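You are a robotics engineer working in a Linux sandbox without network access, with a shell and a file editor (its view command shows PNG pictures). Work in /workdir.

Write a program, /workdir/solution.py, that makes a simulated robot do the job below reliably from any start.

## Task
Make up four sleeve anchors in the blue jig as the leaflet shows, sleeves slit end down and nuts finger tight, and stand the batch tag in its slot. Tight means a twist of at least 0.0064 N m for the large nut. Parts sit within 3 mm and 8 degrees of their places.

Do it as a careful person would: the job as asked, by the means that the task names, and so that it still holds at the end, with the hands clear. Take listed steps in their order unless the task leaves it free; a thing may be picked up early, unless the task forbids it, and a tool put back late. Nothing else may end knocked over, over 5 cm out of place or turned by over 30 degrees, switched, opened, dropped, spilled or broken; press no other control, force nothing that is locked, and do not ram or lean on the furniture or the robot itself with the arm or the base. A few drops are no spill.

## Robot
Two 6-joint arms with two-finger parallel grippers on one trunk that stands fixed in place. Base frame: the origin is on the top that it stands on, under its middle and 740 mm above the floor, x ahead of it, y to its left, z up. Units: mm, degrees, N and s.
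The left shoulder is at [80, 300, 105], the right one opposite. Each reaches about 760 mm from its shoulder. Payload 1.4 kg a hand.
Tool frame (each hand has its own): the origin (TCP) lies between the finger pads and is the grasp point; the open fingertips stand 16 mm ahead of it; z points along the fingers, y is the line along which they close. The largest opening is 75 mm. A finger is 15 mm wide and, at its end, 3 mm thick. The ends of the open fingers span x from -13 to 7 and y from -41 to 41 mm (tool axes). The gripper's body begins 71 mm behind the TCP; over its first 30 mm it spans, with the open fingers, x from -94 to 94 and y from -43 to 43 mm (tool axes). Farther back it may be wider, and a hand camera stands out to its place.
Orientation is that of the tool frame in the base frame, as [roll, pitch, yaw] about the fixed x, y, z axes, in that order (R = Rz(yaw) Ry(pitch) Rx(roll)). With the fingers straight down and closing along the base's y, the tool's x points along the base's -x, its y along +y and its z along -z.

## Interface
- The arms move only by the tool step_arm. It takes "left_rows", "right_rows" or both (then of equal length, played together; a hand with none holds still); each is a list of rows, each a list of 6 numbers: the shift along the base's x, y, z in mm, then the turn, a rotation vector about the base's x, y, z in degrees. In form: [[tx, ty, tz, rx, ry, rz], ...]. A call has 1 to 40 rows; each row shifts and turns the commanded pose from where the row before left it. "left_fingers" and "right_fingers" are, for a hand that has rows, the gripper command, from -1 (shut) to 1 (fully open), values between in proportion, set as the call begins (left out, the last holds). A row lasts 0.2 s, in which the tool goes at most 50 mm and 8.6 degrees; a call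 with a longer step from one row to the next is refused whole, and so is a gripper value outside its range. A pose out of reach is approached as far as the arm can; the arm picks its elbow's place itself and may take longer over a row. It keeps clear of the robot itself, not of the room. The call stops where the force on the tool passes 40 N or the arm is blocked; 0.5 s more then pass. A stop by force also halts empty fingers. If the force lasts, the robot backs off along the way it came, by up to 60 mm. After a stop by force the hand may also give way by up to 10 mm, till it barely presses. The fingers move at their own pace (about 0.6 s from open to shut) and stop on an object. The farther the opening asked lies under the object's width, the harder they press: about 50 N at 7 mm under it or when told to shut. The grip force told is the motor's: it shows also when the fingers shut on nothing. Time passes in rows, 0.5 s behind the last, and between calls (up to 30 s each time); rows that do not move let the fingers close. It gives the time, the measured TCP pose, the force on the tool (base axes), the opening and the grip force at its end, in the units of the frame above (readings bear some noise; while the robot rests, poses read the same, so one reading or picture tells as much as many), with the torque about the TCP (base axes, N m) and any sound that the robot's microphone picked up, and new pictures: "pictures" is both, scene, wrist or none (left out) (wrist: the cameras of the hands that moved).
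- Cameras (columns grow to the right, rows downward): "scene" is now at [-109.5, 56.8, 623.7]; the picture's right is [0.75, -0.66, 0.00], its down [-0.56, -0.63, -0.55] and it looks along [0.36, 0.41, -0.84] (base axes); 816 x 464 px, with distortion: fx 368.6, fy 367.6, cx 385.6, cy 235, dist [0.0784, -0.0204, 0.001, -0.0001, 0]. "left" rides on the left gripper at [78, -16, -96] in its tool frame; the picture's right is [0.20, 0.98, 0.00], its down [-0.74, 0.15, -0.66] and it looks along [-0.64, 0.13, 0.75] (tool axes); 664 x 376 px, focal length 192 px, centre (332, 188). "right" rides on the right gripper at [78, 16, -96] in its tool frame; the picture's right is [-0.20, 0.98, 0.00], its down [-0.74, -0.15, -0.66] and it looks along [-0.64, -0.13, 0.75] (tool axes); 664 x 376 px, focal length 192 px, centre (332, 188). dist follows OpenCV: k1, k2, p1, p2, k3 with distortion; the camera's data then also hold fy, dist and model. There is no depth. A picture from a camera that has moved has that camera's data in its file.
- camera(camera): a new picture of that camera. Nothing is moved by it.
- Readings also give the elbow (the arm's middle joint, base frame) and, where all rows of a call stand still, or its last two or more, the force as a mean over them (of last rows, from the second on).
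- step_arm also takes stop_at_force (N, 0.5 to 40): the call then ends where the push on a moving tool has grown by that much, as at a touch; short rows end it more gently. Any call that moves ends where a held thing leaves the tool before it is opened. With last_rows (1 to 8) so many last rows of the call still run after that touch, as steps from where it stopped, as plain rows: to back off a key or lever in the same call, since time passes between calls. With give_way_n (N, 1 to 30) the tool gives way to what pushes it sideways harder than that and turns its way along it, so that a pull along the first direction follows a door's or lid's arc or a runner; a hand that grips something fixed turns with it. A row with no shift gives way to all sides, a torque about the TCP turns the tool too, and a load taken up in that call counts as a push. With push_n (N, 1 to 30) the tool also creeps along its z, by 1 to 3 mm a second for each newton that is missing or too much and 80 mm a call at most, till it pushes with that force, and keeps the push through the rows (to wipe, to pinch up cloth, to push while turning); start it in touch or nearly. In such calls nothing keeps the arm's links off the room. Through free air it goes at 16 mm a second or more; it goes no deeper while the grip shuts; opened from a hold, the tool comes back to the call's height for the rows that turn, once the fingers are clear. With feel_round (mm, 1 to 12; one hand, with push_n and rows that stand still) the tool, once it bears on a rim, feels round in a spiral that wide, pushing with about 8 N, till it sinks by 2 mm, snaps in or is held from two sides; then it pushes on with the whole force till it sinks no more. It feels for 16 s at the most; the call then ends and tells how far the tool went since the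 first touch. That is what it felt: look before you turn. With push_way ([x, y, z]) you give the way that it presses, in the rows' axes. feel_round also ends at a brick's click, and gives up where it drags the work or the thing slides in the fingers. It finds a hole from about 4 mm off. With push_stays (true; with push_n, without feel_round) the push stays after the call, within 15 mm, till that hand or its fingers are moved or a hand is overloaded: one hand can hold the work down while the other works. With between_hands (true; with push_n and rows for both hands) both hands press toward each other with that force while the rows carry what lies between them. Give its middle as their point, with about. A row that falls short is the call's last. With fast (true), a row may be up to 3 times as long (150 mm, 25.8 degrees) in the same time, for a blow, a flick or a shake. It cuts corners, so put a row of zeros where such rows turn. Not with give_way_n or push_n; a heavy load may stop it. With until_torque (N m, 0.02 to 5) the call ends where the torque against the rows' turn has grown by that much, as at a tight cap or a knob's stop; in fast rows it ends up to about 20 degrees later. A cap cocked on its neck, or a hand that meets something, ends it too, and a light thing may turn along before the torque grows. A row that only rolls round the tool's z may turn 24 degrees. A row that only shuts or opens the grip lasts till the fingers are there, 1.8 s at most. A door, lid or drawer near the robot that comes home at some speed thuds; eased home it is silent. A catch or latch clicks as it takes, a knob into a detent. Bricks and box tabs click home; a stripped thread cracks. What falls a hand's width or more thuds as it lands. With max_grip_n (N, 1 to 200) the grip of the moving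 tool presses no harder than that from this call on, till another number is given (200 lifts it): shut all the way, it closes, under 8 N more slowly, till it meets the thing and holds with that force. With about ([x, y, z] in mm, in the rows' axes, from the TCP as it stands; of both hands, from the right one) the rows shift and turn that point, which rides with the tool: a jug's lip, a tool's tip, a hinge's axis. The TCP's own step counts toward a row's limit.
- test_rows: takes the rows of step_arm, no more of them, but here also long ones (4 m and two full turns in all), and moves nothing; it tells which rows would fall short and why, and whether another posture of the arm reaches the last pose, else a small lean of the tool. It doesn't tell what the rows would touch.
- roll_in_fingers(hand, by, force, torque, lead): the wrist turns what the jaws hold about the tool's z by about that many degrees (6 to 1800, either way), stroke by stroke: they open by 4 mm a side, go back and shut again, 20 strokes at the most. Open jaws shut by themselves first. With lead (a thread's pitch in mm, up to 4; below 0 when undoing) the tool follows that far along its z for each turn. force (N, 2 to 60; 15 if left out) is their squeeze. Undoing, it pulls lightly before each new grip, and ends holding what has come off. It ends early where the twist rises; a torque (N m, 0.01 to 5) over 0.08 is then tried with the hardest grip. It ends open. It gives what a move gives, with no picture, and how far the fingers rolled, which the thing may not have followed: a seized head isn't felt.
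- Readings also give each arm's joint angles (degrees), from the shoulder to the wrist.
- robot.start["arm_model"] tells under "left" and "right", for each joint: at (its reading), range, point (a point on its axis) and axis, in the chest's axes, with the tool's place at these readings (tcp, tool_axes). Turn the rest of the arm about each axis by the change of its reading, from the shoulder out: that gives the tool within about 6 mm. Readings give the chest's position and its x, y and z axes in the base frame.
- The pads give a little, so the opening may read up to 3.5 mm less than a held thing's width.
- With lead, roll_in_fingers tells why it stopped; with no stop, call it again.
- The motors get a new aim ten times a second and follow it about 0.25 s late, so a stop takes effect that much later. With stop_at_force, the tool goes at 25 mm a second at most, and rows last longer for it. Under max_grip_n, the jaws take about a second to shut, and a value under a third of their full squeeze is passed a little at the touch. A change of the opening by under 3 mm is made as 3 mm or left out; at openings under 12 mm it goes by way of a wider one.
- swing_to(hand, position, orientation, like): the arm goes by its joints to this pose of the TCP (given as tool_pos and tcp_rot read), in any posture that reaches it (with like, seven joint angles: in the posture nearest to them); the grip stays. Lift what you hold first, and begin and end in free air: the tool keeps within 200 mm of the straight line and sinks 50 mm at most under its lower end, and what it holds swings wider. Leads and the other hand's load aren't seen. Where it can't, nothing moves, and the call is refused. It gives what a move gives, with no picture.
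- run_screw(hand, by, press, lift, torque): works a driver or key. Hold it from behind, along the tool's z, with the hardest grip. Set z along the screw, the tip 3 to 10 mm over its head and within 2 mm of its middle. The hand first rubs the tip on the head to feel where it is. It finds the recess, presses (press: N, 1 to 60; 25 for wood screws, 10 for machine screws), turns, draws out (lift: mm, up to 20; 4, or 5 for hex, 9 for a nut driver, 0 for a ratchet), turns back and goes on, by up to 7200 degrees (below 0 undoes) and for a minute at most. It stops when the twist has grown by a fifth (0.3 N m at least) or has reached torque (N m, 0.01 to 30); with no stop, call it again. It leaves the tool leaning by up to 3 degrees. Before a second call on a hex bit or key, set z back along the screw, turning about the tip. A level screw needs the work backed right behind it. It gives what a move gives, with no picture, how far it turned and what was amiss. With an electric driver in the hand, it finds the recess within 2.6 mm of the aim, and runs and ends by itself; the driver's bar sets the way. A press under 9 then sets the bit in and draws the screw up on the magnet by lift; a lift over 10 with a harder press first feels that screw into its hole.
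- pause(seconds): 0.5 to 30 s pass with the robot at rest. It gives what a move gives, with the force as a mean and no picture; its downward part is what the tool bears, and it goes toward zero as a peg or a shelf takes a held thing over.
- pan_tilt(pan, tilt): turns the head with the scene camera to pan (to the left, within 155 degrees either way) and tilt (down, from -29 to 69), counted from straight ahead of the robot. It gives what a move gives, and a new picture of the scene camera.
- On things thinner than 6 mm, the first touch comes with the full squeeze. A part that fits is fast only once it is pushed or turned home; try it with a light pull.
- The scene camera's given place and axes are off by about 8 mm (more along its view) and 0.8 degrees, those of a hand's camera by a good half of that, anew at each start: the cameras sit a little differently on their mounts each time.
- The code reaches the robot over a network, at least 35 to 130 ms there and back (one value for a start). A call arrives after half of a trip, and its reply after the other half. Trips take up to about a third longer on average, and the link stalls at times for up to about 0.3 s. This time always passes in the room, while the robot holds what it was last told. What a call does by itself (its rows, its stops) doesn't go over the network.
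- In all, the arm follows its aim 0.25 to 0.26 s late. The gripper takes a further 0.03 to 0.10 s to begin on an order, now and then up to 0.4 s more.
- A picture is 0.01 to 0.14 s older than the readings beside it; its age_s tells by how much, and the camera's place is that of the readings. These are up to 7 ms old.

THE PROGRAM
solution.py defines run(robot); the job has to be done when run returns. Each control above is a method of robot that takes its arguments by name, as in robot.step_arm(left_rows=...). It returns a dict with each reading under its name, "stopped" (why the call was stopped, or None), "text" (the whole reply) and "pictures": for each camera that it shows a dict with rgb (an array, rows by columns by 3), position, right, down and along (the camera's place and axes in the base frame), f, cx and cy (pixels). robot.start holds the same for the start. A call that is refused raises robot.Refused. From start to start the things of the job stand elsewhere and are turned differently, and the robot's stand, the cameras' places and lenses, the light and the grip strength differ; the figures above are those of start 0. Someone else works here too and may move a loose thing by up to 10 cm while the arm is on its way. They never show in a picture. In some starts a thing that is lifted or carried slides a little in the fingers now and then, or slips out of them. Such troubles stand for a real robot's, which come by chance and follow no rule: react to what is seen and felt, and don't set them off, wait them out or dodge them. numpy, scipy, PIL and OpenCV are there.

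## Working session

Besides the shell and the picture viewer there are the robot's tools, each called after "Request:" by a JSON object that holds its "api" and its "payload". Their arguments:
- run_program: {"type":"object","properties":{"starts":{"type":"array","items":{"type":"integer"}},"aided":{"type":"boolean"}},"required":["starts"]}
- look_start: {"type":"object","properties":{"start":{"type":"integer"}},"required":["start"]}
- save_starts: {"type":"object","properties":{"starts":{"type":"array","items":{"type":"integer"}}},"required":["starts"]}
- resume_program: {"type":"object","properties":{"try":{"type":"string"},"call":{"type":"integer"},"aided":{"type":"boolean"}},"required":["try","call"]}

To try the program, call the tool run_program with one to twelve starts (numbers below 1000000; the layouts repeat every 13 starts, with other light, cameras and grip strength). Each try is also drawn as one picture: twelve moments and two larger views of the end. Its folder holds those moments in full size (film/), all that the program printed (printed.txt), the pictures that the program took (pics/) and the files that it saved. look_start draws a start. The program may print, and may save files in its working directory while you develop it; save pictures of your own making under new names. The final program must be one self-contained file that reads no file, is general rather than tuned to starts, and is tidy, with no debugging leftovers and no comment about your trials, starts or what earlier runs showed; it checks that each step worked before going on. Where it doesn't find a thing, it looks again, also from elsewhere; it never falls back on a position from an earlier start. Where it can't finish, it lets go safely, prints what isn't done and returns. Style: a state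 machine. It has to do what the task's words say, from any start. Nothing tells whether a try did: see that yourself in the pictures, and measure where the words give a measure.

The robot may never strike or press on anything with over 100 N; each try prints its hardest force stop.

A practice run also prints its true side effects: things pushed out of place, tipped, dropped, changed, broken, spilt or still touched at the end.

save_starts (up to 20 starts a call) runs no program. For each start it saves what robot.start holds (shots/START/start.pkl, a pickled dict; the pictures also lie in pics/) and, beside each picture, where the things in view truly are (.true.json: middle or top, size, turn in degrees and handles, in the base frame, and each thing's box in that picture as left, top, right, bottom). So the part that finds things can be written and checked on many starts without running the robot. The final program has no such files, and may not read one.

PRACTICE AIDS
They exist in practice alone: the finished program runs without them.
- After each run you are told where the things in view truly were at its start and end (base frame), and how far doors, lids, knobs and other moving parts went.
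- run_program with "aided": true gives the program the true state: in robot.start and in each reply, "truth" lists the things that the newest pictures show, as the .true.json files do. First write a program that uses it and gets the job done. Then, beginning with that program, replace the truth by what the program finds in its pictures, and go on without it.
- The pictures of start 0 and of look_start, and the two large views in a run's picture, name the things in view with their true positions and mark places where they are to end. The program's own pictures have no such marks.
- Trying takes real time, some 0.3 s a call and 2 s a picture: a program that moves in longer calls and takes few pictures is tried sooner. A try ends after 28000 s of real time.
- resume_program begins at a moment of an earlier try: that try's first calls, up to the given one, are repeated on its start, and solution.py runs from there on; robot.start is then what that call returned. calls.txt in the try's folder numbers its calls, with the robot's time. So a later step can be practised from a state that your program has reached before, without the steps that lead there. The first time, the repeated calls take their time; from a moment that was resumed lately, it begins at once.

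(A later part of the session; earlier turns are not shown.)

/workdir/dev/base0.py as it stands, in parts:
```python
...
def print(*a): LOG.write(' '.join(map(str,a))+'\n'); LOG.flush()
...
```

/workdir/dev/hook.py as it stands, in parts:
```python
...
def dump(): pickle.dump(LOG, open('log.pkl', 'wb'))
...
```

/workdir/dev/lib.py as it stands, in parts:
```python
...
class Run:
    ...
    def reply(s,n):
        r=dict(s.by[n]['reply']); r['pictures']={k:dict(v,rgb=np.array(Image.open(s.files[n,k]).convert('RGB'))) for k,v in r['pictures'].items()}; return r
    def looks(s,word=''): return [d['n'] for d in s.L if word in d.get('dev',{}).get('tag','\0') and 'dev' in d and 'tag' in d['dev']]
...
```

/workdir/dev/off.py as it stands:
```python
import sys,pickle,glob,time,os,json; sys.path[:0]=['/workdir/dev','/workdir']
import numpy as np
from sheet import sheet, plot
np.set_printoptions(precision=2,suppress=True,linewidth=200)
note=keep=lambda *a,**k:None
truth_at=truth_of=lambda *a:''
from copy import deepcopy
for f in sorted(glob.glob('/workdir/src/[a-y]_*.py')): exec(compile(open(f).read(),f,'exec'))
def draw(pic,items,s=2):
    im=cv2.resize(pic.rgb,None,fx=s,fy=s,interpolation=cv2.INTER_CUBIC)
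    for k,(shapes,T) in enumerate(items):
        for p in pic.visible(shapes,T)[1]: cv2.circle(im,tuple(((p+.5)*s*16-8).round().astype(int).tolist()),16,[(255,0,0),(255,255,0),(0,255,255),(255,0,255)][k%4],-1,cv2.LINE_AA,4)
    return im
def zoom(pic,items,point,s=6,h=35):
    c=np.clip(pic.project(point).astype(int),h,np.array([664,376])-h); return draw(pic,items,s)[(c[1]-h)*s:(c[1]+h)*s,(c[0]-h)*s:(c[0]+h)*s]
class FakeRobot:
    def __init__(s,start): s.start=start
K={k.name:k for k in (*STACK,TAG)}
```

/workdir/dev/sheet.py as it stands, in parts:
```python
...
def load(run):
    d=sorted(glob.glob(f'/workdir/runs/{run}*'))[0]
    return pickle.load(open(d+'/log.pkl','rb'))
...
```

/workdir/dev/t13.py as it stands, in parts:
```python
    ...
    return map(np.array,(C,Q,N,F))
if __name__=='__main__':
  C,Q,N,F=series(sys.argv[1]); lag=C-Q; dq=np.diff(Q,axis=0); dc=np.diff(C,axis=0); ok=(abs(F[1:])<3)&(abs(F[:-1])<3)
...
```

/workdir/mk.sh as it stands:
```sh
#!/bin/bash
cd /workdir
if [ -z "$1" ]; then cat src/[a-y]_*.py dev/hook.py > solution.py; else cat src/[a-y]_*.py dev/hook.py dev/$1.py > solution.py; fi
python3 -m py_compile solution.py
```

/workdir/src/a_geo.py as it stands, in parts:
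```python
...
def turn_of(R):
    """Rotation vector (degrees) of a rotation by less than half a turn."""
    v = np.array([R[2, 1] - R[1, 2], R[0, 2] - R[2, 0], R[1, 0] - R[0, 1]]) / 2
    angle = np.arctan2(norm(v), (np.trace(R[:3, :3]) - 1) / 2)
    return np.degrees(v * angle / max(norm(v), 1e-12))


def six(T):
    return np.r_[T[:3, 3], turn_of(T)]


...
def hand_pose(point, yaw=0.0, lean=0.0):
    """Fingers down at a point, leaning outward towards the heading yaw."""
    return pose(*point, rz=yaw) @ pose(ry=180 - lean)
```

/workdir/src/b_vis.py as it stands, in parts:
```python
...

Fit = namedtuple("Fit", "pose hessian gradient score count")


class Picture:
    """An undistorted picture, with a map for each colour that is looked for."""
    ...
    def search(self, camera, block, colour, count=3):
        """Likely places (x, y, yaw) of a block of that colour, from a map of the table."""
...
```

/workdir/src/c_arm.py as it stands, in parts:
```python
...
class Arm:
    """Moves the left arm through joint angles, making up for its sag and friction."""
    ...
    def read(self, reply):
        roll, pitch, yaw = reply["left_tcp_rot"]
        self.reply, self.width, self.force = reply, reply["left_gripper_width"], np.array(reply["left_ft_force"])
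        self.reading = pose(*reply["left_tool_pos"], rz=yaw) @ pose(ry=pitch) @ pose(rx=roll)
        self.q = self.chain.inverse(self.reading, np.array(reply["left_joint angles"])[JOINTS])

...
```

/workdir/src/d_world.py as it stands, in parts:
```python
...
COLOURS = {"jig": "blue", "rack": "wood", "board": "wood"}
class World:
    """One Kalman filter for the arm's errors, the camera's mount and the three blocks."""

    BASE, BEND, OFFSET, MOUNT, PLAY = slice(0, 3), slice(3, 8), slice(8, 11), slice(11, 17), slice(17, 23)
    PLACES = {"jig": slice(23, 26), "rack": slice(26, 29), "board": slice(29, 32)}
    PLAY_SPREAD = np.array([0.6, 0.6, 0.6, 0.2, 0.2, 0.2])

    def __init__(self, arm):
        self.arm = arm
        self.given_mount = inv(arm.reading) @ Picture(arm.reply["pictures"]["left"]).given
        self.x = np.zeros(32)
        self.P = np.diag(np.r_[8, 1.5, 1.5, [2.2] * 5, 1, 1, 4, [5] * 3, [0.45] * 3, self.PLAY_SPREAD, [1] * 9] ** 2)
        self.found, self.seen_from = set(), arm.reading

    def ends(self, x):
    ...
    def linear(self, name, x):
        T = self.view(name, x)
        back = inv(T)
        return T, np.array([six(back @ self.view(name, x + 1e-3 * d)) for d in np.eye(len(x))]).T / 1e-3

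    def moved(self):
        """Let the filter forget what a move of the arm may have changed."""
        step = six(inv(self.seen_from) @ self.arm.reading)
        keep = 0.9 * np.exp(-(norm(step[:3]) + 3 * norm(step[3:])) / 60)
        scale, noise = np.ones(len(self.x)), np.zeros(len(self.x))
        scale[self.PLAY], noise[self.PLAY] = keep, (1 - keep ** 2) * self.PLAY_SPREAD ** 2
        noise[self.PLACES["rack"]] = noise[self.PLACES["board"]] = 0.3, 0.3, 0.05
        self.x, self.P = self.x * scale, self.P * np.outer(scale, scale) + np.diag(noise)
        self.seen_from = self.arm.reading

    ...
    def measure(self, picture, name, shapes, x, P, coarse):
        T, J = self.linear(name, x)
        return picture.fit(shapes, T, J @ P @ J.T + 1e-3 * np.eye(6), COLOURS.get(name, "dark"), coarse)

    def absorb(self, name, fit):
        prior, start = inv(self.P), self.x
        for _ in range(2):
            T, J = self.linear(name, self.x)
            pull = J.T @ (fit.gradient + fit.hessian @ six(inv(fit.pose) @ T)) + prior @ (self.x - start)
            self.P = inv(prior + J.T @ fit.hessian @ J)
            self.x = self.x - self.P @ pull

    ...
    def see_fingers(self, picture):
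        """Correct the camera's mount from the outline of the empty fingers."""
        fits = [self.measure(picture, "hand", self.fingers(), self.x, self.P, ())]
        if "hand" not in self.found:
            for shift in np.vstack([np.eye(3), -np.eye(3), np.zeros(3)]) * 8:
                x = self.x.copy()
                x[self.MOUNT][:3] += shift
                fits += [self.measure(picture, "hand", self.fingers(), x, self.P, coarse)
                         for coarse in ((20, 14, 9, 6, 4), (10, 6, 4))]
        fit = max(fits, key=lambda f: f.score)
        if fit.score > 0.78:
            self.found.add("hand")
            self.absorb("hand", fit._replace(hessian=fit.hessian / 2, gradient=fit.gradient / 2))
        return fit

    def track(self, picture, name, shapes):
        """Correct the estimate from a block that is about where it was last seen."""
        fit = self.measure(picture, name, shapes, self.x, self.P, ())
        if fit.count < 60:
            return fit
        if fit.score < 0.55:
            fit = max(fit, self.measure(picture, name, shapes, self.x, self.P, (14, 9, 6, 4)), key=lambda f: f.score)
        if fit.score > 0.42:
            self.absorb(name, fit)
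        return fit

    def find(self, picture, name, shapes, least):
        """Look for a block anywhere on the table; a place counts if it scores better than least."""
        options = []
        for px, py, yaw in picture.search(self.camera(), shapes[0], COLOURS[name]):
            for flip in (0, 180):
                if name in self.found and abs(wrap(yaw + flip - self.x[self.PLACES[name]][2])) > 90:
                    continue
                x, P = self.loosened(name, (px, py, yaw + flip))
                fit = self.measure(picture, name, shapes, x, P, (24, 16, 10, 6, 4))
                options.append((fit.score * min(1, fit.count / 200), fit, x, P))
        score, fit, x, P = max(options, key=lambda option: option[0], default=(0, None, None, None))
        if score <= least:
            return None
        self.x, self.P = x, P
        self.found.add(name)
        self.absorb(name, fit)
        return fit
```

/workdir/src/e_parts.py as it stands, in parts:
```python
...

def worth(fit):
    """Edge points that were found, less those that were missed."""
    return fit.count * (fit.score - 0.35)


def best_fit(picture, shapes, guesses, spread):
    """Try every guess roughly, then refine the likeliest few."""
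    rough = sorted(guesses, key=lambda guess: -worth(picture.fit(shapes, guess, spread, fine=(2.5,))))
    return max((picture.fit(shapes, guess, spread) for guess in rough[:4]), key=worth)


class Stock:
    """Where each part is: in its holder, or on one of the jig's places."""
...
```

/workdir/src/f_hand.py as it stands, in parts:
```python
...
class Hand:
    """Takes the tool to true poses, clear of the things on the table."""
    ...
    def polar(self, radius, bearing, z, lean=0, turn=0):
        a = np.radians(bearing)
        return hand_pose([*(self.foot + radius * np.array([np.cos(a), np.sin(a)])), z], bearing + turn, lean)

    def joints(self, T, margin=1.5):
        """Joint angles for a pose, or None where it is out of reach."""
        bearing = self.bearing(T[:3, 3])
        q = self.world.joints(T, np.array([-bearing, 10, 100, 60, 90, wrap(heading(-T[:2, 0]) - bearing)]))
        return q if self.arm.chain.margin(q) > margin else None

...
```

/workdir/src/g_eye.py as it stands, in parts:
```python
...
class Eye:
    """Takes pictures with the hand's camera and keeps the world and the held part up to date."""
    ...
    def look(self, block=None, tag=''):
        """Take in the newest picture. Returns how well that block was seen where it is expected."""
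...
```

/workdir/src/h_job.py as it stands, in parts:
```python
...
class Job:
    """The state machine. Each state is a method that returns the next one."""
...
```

```bash
cd /workdir; grep -n -i -B6 -A6 -m2 "meet the robot" runs/019_start3/dev.txt | cut -c1-330; echo; grep -n -i -B8 -A6 -m1 "meet the robot" runs/019_start6/dev.txt | cut -c1-330; grep -n "STOPPED" runs/019_start{3,6,8}/dev.txt | cut -c1-260 | head -20
```

```text
30-    find rack (np.float64(0.6), 714) None [193.62 109.85 355.16]
31-    grip lean 20 turn 0 r 161.63 gap 11.94
32-    travel legs 1 gap 16.31
33-      . 9 [112.4  146.39 137.31] F [ 0.  -1.1  0.9] w 30.00  
34-  [9] bolt above: h96 rack 64/712 shift [ 0.67 -2.84  1.39]
35-TAKE bolt (0, 28) t 32.80
36:      . 10 [116.11 144.85 108.97] F [ 0.7 -0.4  1. ] w 30.00  ["left hand out of reach, approached as far as the arm can: row 5 (row 5: the arm would meet the robot's body; short by 6.0 mm and 0.0 degrees)"]
37-STOPPED out of reach
38-RECOVER bolt (0, 28) t 34.90
39-      . 11 [116.44 145.97 138.12] F [-1.   0.5 -2.4] w 30.00  
40-RETRY bolt (0, 28) t 36.60
41-CHOOSE bolt (0, 28) t 36.60
42-APPROACH bolt (0, 28) t 36.60
--
46-    find rack (np.float64(0.58), 721) None [196.94 107.22 354.75]
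47-    grip lean 20 turn 0 r 164.59 gap 11.72
48-    travel legs 1 gap 16.33
49-      . 13 [115.55 144.5  140.11] F [ 1.7 -1.1  1. ] w 30.00  
50-  [13] bolt above: h95 rack 63/721 shift [-0.01 -0.01  0.19]
51-TAKE bolt (0, 28) t 42.60
52:      . 14 [115.81 143.88 107.35] F [ 0.5 -0.9  1.3] w 30.00  ["left hand out of reach, approached as far as the arm can: row 5 (row 5: the arm would meet the robot's body; short by 5.0 mm and 0.0 degrees)"]
53-STOPPED out of reach
54-RECOVER bolt (0, 28) t 44.60
55-      . 15 [115.65 144.88 139.04] F [ 1.9  1.9 -2.1] w 30.00  
56-RETRY bolt (0, 28) t 46.40
57-CHOOSE bolt (0, 28) t 46.40
58-APPROACH bolt (0, 28) t 46.40

614-      . 268 [148.01 477.73 166.8 ] F [-0.6 -1.4 -1.5] w 37.10  
615-  [268] washer watch: h94 shift [-0.    0.01 -0.  ]
616-    find board (np.float64(0.69), 291) None [150.43 483.49 355.51]
617-    grip lean 8 turn 0 r 164.18 gap 14.62
618-    travel legs 1 gap 15.09
619-      . 269 [ 87.74 466.55  60.47] F [1.4 3.4 4.7] w 37.10  
620-  [269] washer above: h94 board 65/290 shift [ 0.09 -0.17  0.08]
621-TAKE washer (0, 28) t 448.70
622:      . 270 [ 87.61 466.48  60.29] F [1.9 4.8 6.1] w 37.10  ["left hand out of reach, approached as far as the arm can: row 1 (row 1: the arm would meet the robot's body; short by 7.0 mm and 1.0 degrees)"]
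623-STOPPED out of reach
624-RECOVER washer (0, 28) t 449.50
625-      . 271 [ 87.52 463.76 135.33] F [-0.2 -1.5 -3. ] w 37.10  
626-RETRY washer (0, 28) t 452.50
627-CHOOSE washer (0, 28) t 452.50
628-APPROACH washer (0, 28) t 452.50
runs/019_start3/dev.txt:37:STOPPED out of reach
runs/019_start3/dev.txt:53:STOPPED out of reach
runs/019_start3/dev.txt:69:STOPPED out of reach
runs/019_start3/dev.txt:85:STOPPED out of reach
runs/019_start3/dev.txt:101:STOPPED out of reach
runs/019_start3/dev.txt:117:STOPPED out of reach
runs/019_start3/dev.txt:133:STOPPED out of reach
runs/019_start3/dev.txt:149:STOPPED out of reach
runs/019_start3/dev.txt:165:STOPPED out of reach
runs/019_start6/dev.txt:623:STOPPED out of reach
runs/019_start6/dev.txt:639:STOPPED out of reach
runs/019_start6/dev.txt:655:STOPPED out of reach
runs/019_start6/dev.txt:671:STOPPED out of reach
runs/019_start6/dev.txt:687:STOPPED out of reach
runs/019_start6/dev.txt:703:STOPPED out of reach
runs/019_start6/dev.txt:719:STOPPED out of reach
runs/019_start6/dev.txt:735:STOPPED out of reach
runs/019_start6/dev.txt:751:STOPPED out of reach
```

```bash
cd /workdir; cat > dev/x7.py <<'E'

def run(robot):
    J=Job(robot); hand,arm=J.hand,J.arm; out=[]
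    for bearing in (0,70,-70):
      for z in (10,25,50,75,110,150):
        for lean in (-45,-20,0,10,20,30,45):
          for turn in (0,20,-20,45,-45,70,-70,95,-95):
            if bearing and (z not in (25,75) or lean not in (0,20)): continue
            rs=np.arange(300,50,-7); P=[hand.polar(r,bearing,z,lean,turn) for r in rs]
            ok=[hand.joints(T) is not None for T in P]
            if not any(ok): continue
            k=ok.index(True); P=P[k:]; rs=rs[k:]; ok=ok[k:]
            n=ok.index(False) if False in ok else len(ok); P=P[:n]; rs=rs[:n]
            poses=[arm.reading,hand.polar(300,bearing,160),*P]
            rows=[np.r_[b[:3,3]-a[:3,3],turn_of(b@inv(a))].tolist() for a,b in zip(poses,poses[1:])]
            try: r=robot.test_rows(left_rows=rows)
            except Exception as e: r={'text':'ERR '+str(e)}
            out.append((bearing,z,lean,turn,rs,r['text']))
            if len(out)<3: print(r)
    pickle.dump(out,open('self.pkl','wb'))
E
./mk.sh x7
```

```text
(no output)
```

Request:
{"api": "run_program", "payload": {"starts": [1], "aided": true}}

```text
start 1: the program ran to its end; ended at 73 s after 415 calls; force stops 0; side effects: none; picture: runs/020_start1/film.png
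truly, at the start (base frame, mm): long anchor bolt middle [330.0, 58.0, 58.0], turned 115.0 degrees; long slit sleeve middle [355.0, 3.0, 46.0], turned 125.0 degrees; large washer middle [356.0, 565.0, 24.0], turned 93.0 degrees; long anchor bolt middle [280.0, 34.0, 58.0], turned 115.0 degrees; long slit sleeve middle [305.0, -20.0, 46.0], turned 90.0 degrees; large washer middle [300.0, 562.0, 24.0], turned 93.0 degrees; long anchor bolt middle [229.0, 11.0, 58.0], turned 115.0 degrees; long slit sleeve middle [254.0, -44.0, 46.0], turned 150.0 degrees; large washer middle [244.0, 560.0, 24.0], turned 93.0 degrees; long anchor bolt middle [178.0, -12.0, 58.0], turned 115.0 degrees; long slit sleeve middle [203.0, -67.0, 46.0], turned 115.0 degrees; large washer middle [188.0, 557.0, 24.0], turned 93.0 degrees; batch tag middle [129.0, 582.0, 42.0], turned 93.0 degrees; large nut middle [353.0, 621.0, 19.0], turned 93.0 degrees; large nut middle [297.0, 618.0, 19.0], turned 106.0 degrees; large nut middle [241.0, 615.0, 19.0], turned 119.0 degrees
truly, at the end (base frame, mm): long anchor bolt middle [330.0, 58.0, 58.0], turned 115.0 degrees; long slit sleeve middle [355.0, 3.0, 46.0], turned 125.0 degrees; large washer middle [356.0, 565.0, 24.0], turned 93.0 degrees; long anchor bolt middle [280.0, 34.0, 58.0], turned 115.0 degrees; long slit sleeve middle [305.0, -20.0, 46.0], turned 90.0 degrees; large washer middle [300.0, 562.0, 24.0], turned 93.0 degrees; long anchor bolt middle [229.0, 11.0, 58.0], turned 115.0 degrees; long slit sleeve middle [254.0, -44.0, 46.0], turned 150.0 degrees; large washer middle [244.0, 560.0, 24.0], turned 93.0 degrees; long anchor bolt middle [178.0, -12.0, 58.0], turned 115.0 degrees; long slit sleeve middle [203.0, -67.0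, 46.0], turned 115.0 degrees; large washer middle [188.0, 557.0, 24.0], turned 93.0 degrees; batch tag middle [129.0, 582.0, 42.0], turned 93.0 degrees; large nut middle [353.0, 621.0, 19.0], turned 93.0 degrees; large nut middle [297.0, 618.0, 19.0], turned 106.0 degrees; large nut middle [241.0, 615.0, 19.0], turned 119.0 degrees
hand would fall short': "row 24, 25 (row 24: the arm would meet the robot's body; short by 6.0 mm and 0.0 degrees; no clear posture reaches the last pose from here; it does with the tool turned by [-5.0, 14.0, 0.0] degrees about the base axes)", 'truth': [{'name': 'long anchor bolt', 'centre': [330.0, 58.0, 58.0], 'size': [16.0, 16.0, 100.0], 'yaw': 115.0, 'tilt': 0, 'foot_top_z': [8.0, 108.0]}, {'name': 'long slit sleeve', 'centre': [355.0, 3.0, 46.0], 'size': [16.0, 16.0, 76.0], 'yaw': 125.0, 'tilt': 0, 'foot_top_z': [8.0, 84.0]}, {'name': 'large washer', 'centre': [356.0, 565.0, 24.0], 'size': [24.0, 24.0, 2.0], 'yaw': 93.0, 'tilt': 0, 'foot_top_z': [23.0, 26.0]}, {'name': 'long anchor bolt', 'centre': [280.0, 34.0, 58.0], 'size': [16.0, 16.0, 100.0], 'yaw': 115.0, 'tilt': 0, 'foot_top_z': [8.0, 108.0]}, {'name': 'long slit sleeve', 'centre': [305.0, -20.0, 46.0], 'size': [16.0, 16.0, 76.0], 'yaw': 90.0, 'tilt': 0, 'foot_top_z': [8.0, 84.0]}, {'name': 'large washer', 'centre': [300.0, 562.0, 24.0], 'size': [24.0, 24.0, 2.0], 'yaw': 93.0, 'tilt': 0, 'foot_top_z': [23.0, 26.0]}, {'name': 'long anchor bolt', 'centre': [229.0, 11.0, 58.0], 'size': [16.0, 16.0, 100.0], 'yaw': 115.0, 'tilt': 0, 'foot_top_z': [8.0, 108.0]}, {'name': 'long slit sleeve', 'centre': [254.0, -44.0, 46.0], 'size': [16.0, 16.0, 76.0], 'yaw': 150.0, 'tilt': 0, 'foot_top_z': [8.0, 84.0]}, {'name': 'large washer', 'centre': [244.0, 560.0, 24.0], 'size': [24.0, 24.0, 2.0],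 'yaw': 93.0, 'tilt': 0, 'foot_top_z': [23.0, 26.0]}, {'name': 'long anchor bolt', 'centre': [178.0, -12.0, 58.0], 'size': [16.0, 16.0, 100.0], 'yaw': 115.0, 'tilt': 0, 'foot_top_z': [8.0, 108.0]}, {'name': 'long slit sleeve', 'centre': [203.0, -67.0, 46.0], 'size': [16.0, 16.0, 76.0], 'yaw': 115.0, 'tilt': 0, 'foot_top_z': [8.0, 84.0]}, {'name': 'large washer', 'centre': [188.0, 557.0, 24.0], 'size': [24.0, 24.0, 2.0], 'yaw': 93.0, 'tilt': 0, 'foot_top_z': [23.0, 26.0]}, {'name': 'batch tag', 'centre': [129.0, 582.0, 42.0], 'size': [50.0, 2.0, 56.0], 'yaw': 93.0, 'tilt': 0, 'foot_top_z': [14.0, 70.0]}, {'name': 'large nut', 'centre': [353.0, 621.0, 19.0], 'size': [19.0, 22.0, 10.0], 'yaw': 93.0, 'tilt': 0, 'foot_top_z': [14.0, 24.0]}, {'name': 'large nut', 'centre': [297.0, 618.0, 19.0], 'size': [19.0, 22.0, 10.0], 'yaw': 106.0, 'tilt': 0, 'foot_top_z': [14.0, 24.0]}, {'name': 'large nut', 'centre': [241.0, 615.0, 19.0], 'size': [19.0, 22.0, 10.0], 'yaw': 119.0, 'tilt': 0, 'foot_top_z': [14.0, 24.0]}], 'pictures': {}}
```

```bash
cd /workdir; cat > dev/t25.py <<'E'
exec(open('/workdir/dev/lib.py').read())
import re
D=pickle.load(open('/workdir/runs/020_start1/self.pkl','rb')); print(D[0][5][-420:]); 
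from collections import Counter
tab={}; data=[]
for b,z,lean,turn,rs,t in D:
    m=re.search(r"\(row (\d+): ([^;]*);",t)
    if m and 'body' in m[2] and int(m[1])>2: lim=rs[int(m[1])-2]+7; v=f'{lim:4d}*'; data.append((b,z,lean,turn,lim,1))
    elif m: v=f' ?{m[1]:2s} '
    else: v=f'({rs[-1]:3d})'; data.append((b,z,lean,turn,rs[-1],0))
    tab.setdefault((b,z,lean),{})[turn]=v
for k,v in tab.items():
    if k[1] in (25,75,110) or k[0]: print(f'{str(k):16s}',' '.join(v.get(t,'  -  ') for t in (-95,-70,-45,-20,0,20,45,70,95)))
pickle.dump(data,open('/workdir/tmp/self.pkl','wb'))
E
python3 dev/t25.py
```

```text
left hand would fall short: row 22, 23, 24 (row 22: the arm would meet the robot's body; short by 9.0 mm and 0.0 degrees; no clear posture reaches the last pose from here; it does with the tool turned by [0.0, 15.0, 0.0] degrees about the base axes)
(0, 25, -45)      118*   97*   90*   83*   76*   69*   69*   90*  111*
(0, 25, -20)      125*  111*  118*  125*  125*   90*   69*  111*  132*
(0, 25, 0)        132*  125*  125*  160*  160*  118*  104*  125*  132*
(0, 25, 10)       132*  132*  132*  181*  188*  139*  118*  132*  132*
(0, 25, 20)       132*  132*  125*  202*  202*  153*  125*  139*  132*
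(0, 25, 30)      (195)  132*  125*  202*  209*  153*  132*  139* (195)
(0, 25, 45)        -   (153)  167*  188*  195*  181*  132* (153)   -  
(0, 75, -45)      125*  ?2    ?2    ?2    ?2    ?2    ?2    ?2    125*
(0, 75, -20)      125*  111*   90*  104*   97*   69*   90*  111*  125*
(0, 75, 0)        125*  118*  104*  132*  132*   76*  104*  125*  125*
(0, 75, 10)       125*  125*  111*  160*  160*   83*  104*  125*  125*
(0, 75, 20)       125*  132*  118*  181*  181*   90*  111*  132*  125*
(0, 75, 30)      (195)  139*  125*  202*  209*  146*  125*  132* (195)
(0, 75, 45)        -   (153)  139*  216*  223*  174*  139* (153)   -  
(0, 110, -45)     ?2     -     -     -     -     -     -     -    ?2  
(0, 110, -20)     111*  104*  104* ( 90) ( 97) ( 90)  104*  111*  111*
(0, 110, 0)       111*  111*   97*   97*   97*   76*   97*  111*  111*
(0, 110, 10)      111*  111*   97*  104*  111*   76*   97*  111*  111*
(0, 110, 20)     (125)  111*   97*  139*  146*   69*   97*  111* (125)
(0, 110, 30)     (195) (118)   97*  174*  181*   76*   97* (118) (195)
(0, 110, 45)       -   (153) (125)  209*  216*  160* (125) (153)   -  
(70, 25, 0)       160*  139*  125*  160*  160*  125*  153*  160*  167*
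(70, 25, 20)      160*  160*  125*  202*  202*  153*  160*  160*  160*
(70, 75, 0)       125*  125*  104*  132*  132*   90*  111*  132*  139*
(70, 75, 20)      146*  132*  118*  181*  188*  118*  139*  146*  139*
(-70, 25, 0)      167*  160*  153*  160*  160*  118*  104*  146*  160*
(-70, 25, 20)     160*  167*  160*  202*  202*  153*  132*  300*  258*
(-70, 75, 0)      125*  125*  104*  132*  132*   83*  104*  132*  146*
(-70, 75, 20)     139*  146*  139*  181*  181*   97*  111*  132*  146*
```

```bash
cd /workdir; cat > dev/t26.py <<'E'
exec(open('/workdir/dev/lib.py').read())
from scipy.optimize import least_squares
D=[d for d in pickle.load(open('/workdir/tmp/self.pkl','rb')) if d[4]<250]
def T_of(b,z,lean,turn,r): return hand_pose([r*np.cos(np.radians(b)),r*np.sin(np.radians(b)),z],b+turn,lean)
Ts=np.array([inv(T_of(*d[:4],d[4]-3.5*d[5])) for d in D]); hit=np.array([d[5] for d in D])>0
def gaps(p):
    R,H,px,py,ph=p[:5]
    balls=np.array([[0,0,z,R] for z in np.linspace(0,H,12)]+[[x,y,ph,0] for x in np.linspace(-px,px,7) for y in np.linspace(-py,py,15)])
    P=np.einsum('nij,kj->nki',Ts[:,:3,:3],balls[:,:3])+Ts[:,None,:3,3]; g=[]
    for lo,hi in (((-55,-p[5],-150),(30,p[5],-66)),((30,p[6],p[7]),(p[8],p[9],p[10])),((-40,-p[11],-60),(8,p[11],-20)),((-10,-41,-20),(8,41,16))):
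        be=np.maximum(np.array(lo)-P,P-np.array(hi)); g.append((norm(np.maximum(be,0),axis=2)+np.minimum(be.max(2),0)-balls[:,3]).min(1))
    return np.array(g)
def res(p):
    g=gaps(p).min(0); return np.where(hit,g,np.minimum(g,0))
p0=np.array([50,100,40,100,20,60,-44,-130,96,12,-76,60.])
s=least_squares(res,p0,loss='soft_l1',f_scale=3); print(s.x); r=res(s.x); print(np.percentile(r,[0,2,10,50,90,98,100])); w=gaps(s.x).argmin(0)
print(np.bincount(w))
for k in np.argsort(-abs(r))[:25]: print(D[k],round(r[k],1),w[k])
E
python3 dev/t26.py
```

```text
[  55.95   98.32   39.48  112.96   45.34   31.57  -30.44 -122.19  102.34   -8.47  -70.49   67.48]
[-26.09 -16.59  -7.29   0.     6.59  12.52  26.66]
[ 15 131 198  51]
(0, 110, 0, 0, np.int64(97), 1) 26.7 1
(0, 25, -45, 45, np.int64(69), 1) -26.1 3
(0, 10, -45, 45, np.int64(69), 1) -25.8 3
(0, 75, -20, -20, np.int64(104), 1) 25.0 1
(0, 75, -20, 0, np.int64(97), 1) 24.6 3
(0, 110, 0, -20, np.int64(97), 1) 23.9 3
(0, 10, 45, 0, np.int64(195), 1) -22.0 1
(0, 25, -20, 45, np.int64(69), 1) -22.0 3
(0, 25, 45, 0, np.int64(195), 1) -22.0 1
(0, 10, 45, -20, np.int64(188), 1) -20.1 1
(0, 25, 45, -20, np.int64(188), 1) -20.0 1
(0, 10, -20, -70, np.int64(97), 1) -18.4 2
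(0, 25, -45, 95, np.int64(111), 1) -16.3 2
(0, 10, -45, 95, np.int64(111), 1) -16.3 2
(0, 10, -20, 45, np.int64(76), 1) -16.3 3
(0, 25, -45, 70, np.int64(90), 1) -15.5 2
(0, 10, -45, 70, np.int64(90), 1) -15.3 2
(0, 75, 20, 20, np.int64(90), 1) -14.2 0
(-70, 75, 0, 95, np.int64(146), 1) 13.7 3
(70, 75, 20, 70, np.int64(146), 1) 12.7 3
(-70, 75, 20, -70, np.int64(146), 1) 12.7 3
(70, 75, 0, 45, np.int64(111), 1) 12.6 2
(0, 10, -20, 70, np.int64(104), 1) -12.6 2
(0, 50, -20, -45, np.int64(111), 1) 12.5 1
(0, 50, 20, 0, np.int64(202), 1) 12.2 1
```

View /workdir/runs/019_start6/film/11_572s.png

```text
The path /workdir/runs/019_start6/film/11_572s.png does not exist. Please provide a valid path.
```

```bash
cd /workdir; python3 - <<'P'
import re
s=open('src/d_world.py').read()
s=s.replace('''        self.P = np.diag(np.r_[8, 1.5, 1.5, [2.2] * 5, 1, 1, 4, [5] * 3, [0.45] * 3, self.PLAY_SPREAD, [1] * 9] ** 2)
''','''        self.P = np.diag(self.SPREAD ** 2)
''')
s=s.replace('''    PLAY_SPREAD = np.array([0.6, 0.6, 0.6, 0.2, 0.2, 0.2])
''','''    SPREAD = np.r_[8, 1.5, 1.5, [2.2] * 5, 1, 1, 4, [5] * 3, [0.45] * 3, [0.6] * 3, [0.2] * 3, [5, 5, 1] * 3]
''')
s=s.replace("self.PLAY_SPREAD ** 2","self.SPREAD[self.PLAY] ** 2")
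old=s[s.index("    def track("):s.index("    def find(")]
new='''    def track(self, picture, name, shapes):
        """Correct the estimate from a block that is about where it was last seen."""
        fit = self.measure(picture, name, shapes, self.x, self.P, ())
        if fit.count < 60:
            return fit
        if fit.score < 0.6:
            fit = max(fit, self.measure(picture, name, shapes, self.x, self.P, (14, 9, 6, 4)), key=lambda f: f.score)
        if fit.score < 0.55 and fit.count > 150:
            doubt = self.P + np.diag(self.SPREAD ** 2) / 2
            free = self.grope(picture, name, shapes, self.x, doubt)
            if worth(free) > worth(fit) + 0.1 * fit.count:
                note('    HEAL', name, fit.score, free.score, six(inv(fit.pose) @ free.pose))  # dev
                self.P, fit = doubt, free
        if fit.score > 0.42:
            self.absorb(name, fit)
        return fit

    def grope(self, picture, name, shapes, x, P):
        """The best of several fits that begin far off."""
        T, J = self.linear(name, x)
        return max((picture.fit(shapes, T, J @ P @ J.T, COLOURS[name], (24, 16, 10, 6, 4), (*middle, 3, 2.5, 2, 2))
                    for middle in ((), (6, 4), (12, 8, 6, 4))), key=worth)

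'''
s=s.replace(old,new)
s=s.replace("fit = self.measure(picture, name, shapes, x, P, (24, 16, 10, 6, 4))\n","fit = self.grope(picture, name, shapes, x, P)\n")
s=s.replace('''        self.x, self.P = x, P
        self.found.add(name)
        self.absorb(name, fit)
''','''        self.x, self.P = x, P
        self.absorb(name, fit, 1 if name in self.found else 0.1)
        self.found.add(name)
''')
s=s.replace('''    def absorb(self, name, fit):
        prior, start = inv(self.P), self.x
''','''    def absorb(self, name, fit, trust=1.0):
        prior, start = inv(self.P), self.x
''').replace("pull = J.T @ (fit.gradient","pull = trust * J.T @ (fit.gradient").replace("inv(prior + J.T @ fit.hessian @ J)","inv(prior + trust * J.T @ fit.hessian @ J)")
s=s.replace('self.absorb("hand", fit._replace(hessian=fit.hessian / 2, gradient=fit.gradient / 2))','self.absorb("hand", fit, 0.5)')
open('src/d_world.py','w').write(s)
e=open('src/e_parts.py').read()
w=e[e.index("def worth("):e.index("def best_fit(")]
e=e.replace(w,''); open('src/e_parts.py','w').write(e)
b=open('src/b_vis.py').read()
b=b.replace('''Fit = namedtuple("Fit", "pose hessian gradient score count")


''','''Fit = namedtuple("Fit", "pose hessian gradient score count")


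'''+w); open('src/b_vis.py','w').write(b)
P
cat > dev/replay.py <<'E'
exec(open('/workdir/dev/lib.py').read())
def replay(name,upto=10**9,verbose=True):
    global note
    R=Run(name); arm=Arm(FakeRobot(R.reply(0))); arm.robot.n=0; stock=Stock(); W=World(arm); hand=Hand(arm,W,stock); eye=Eye(hand); out=[]
    note=lambda *a: out.append(' '.join(f'{v:.2f}' if isinstance(v,(float,np.floating)) else str(v) for v in a))
    for n in R.looks():
        if n>upto: break
        d=R.by[n]['dev']; arm.read(R.reply(n)); arm.robot.n=n; tag=d['tag']; stock.kept,stock.fitted=d['kept'],d['fitted']; hand.kind=K.get(d['kind']); hand.held=d['held']
        w=tag.split(); holder=K[w[0]].holder if len(w)>1 else None
        block=None if w[-1] in ('seek','watch','lifted','lost') else holder if w[-1] in ('above','around') else 'jig'
        eye.look(block,tag)
        if tag=='survey' and 'jig' not in W.found: eye.find('jig')
        if tag=='seek':
            b=[b for b in ('jig','board','rack') if b not in W.found]
            if b: eye.find(b[0])
        if w[-1]=='watch': eye.find(holder)
    return out,W
if __name__=='__main__':
    for name in sys.argv[2:]:
        t=time.time(); out,W=replay(name,int(sys.argv[1])); print('==',name,round(time.time()-t),W.x[:17]); print('\n'.join(l[:130] for l in out))
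E
python3 dev/replay.py 9 019_start8 019_start3 019_start4 019_start7
```

```text
== 019_start8 3 [-4.04 -0.02 -1.1   1.18 -0.4   2.23  0.6   1.46 -0.34 -0.1  -2.35  1.45 -1.56  2.04 -0.07 -0.05 -0.07]
  [2] survey: h95 shift [ 0.  0. -0.]
    find jig None (np.float64(0.74), 365) [209.94 211.26  -1.14]
  [3] survey: h92 jig 67/347 shift [-6.49 -0.28 -0.3 ]
  [4] survey: h96 jig 69/257 shift [-1.09  0.19 -0.01]
  [5] survey: h86 jig 76/179 shift [-1.23  1.55 -0.16]
  [6] seek: h98 shift [-0. -0. -0.]
    find board None (np.float64(0.79), 161) [108.69 544.46 328.28]
  [7] seek: h97 shift [ 0.01 -0.    0.02]
    find rack None (np.float64(0.72), 642) [259.63 -52.25  33.09]
  [8] seek: h93 shift [ 0.01 -0.01  0.02]
  [9] seek: h88 shift [-0.01 -0.01  0.01]
== 019_start3 3 [ -1.11  -0.11  -0.96   1.22  -0.94  -2.58   1.64   0.59  -0.79  -0.05  -1.2    0.26  -2.83 -13.    -0.34   0.05   0.21]
  [2] survey: h96 shift [-0. -0.  0.]
    find jig None (np.float64(0.66), 431) [214.78 307.42   0.33]
    HEAL jig 0.43 0.70 [ 0.69  5.31 -1.18  0.04 -0.65 -0.03]
  [3] survey: h83 jig 70/247 shift [ 2.94 -3.13  0.27]
  [4] survey: h94 jig 67/355 shift [ 8.94  5.97 -1.63]
  [5] survey: h83 jig 70/333 shift [ 0.57  1.75 -0.2 ]
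  [6] seek: h97 shift [ 0.07  0.05 -0.06]
    find board None (np.float64(0.71), 318) [199.78 597.77 357.76]
  [7] seek: h96 shift [ 0.05 -0.11 -0.04]
    find rack None (np.float64(0.61), 467) [199.27 103.97  -5.39]
  [8] bolt watch: h95 shift [ 0.01 -0.05 -0.02]
    find rack (np.float64(0.6), 713) None [199.28 103.94  -5.39]
  [9] bolt above: h95 rack 65/716 shift [-0.11 -0.17 -0.15]
== 019_start4 4 [ 1.35  0.09 -0.85  0.9   0.9   1.01  1.32 -2.32 -0.08  0.01 -1.9   4.61  1.73  0.44  0.09  0.16  0.05]
  [2] survey: h94 shift [-0. -0.  0.]
    find jig None None [0. 0. 0.]
  [3] survey: h94 shift [ 0. -0. -0.]
    find jig None (np.float64(0.8), 315) [167.06 153.18   2.38]
  [4] survey: h93 jig 77/155 shift [-7.58  3.77  1.56]
  [5] survey: h76 jig 37/8 shift [0. 0. 0.]
  [6] seek: h94 shift [0.1  0.07 0.01]
    find board None (np.float64(0.89), 114) [174.25 508.56   0.68]
  [7] seek: h95 shift [ 0.02 -0.03  0.02]
    find rack None (np.float64(0.58), 636) [ 225.95 -109.5   351.7 ]
  [8] bolt watch: h92 shift [ 0.01 -0.09 -0.01]
    find rack (np.float64(0.52), 475) None [ 225.96 -109.57  351.69]
  [9] bolt above: h90 rack 53/722 shift [-0.7   1.12  0.08]
== 019_start7 4 [-2.92  0.28 -1.16  0.99 -0.83 -2.2  -1.09 -0.03 -0.84  0.24 -2.35  3.64  3.48  3.61 -0.03  0.07 -0.11]
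  [2] survey: h95 shift [ 0.  0. -0.]
    find jig None (np.float64(0.59), 414) [215.23 311.51   0.3 ]
    HEAL jig 0.46 0.61 [ 0.17  3.73 -0.24  0.06 -0.06 -0.04]
  [3] survey: h94 jig 61/223 shift [ 2.21 -2.96 -0.58]
  [4] survey: h90 jig 55/286 shift [ 4.05  0.62 -0.24]
  [5] survey: h81 jig 58/318 shift [ 0.71  0.3  -0.19]
  [6] seek: h79 shift [ 0.21  0.18 -0.01]
    find board None (np.float64(0.65), 277) [186.04 578.53  21.28]
  [7] seek: h93 shift [ 0.17 -0.18 -0.08]
    find rack None (np.float64(0.51), 727) [213.75   5.1   -2.72]
  [8] bolt watch: h95 shift [0.04 0.01 0.01]
    find rack (np.float64(0.52), 665) None [213.78   5.11  -2.74]
  [9] bolt above: h95 rack 56/711 shift [-0.6   1.46 -0.55]
```

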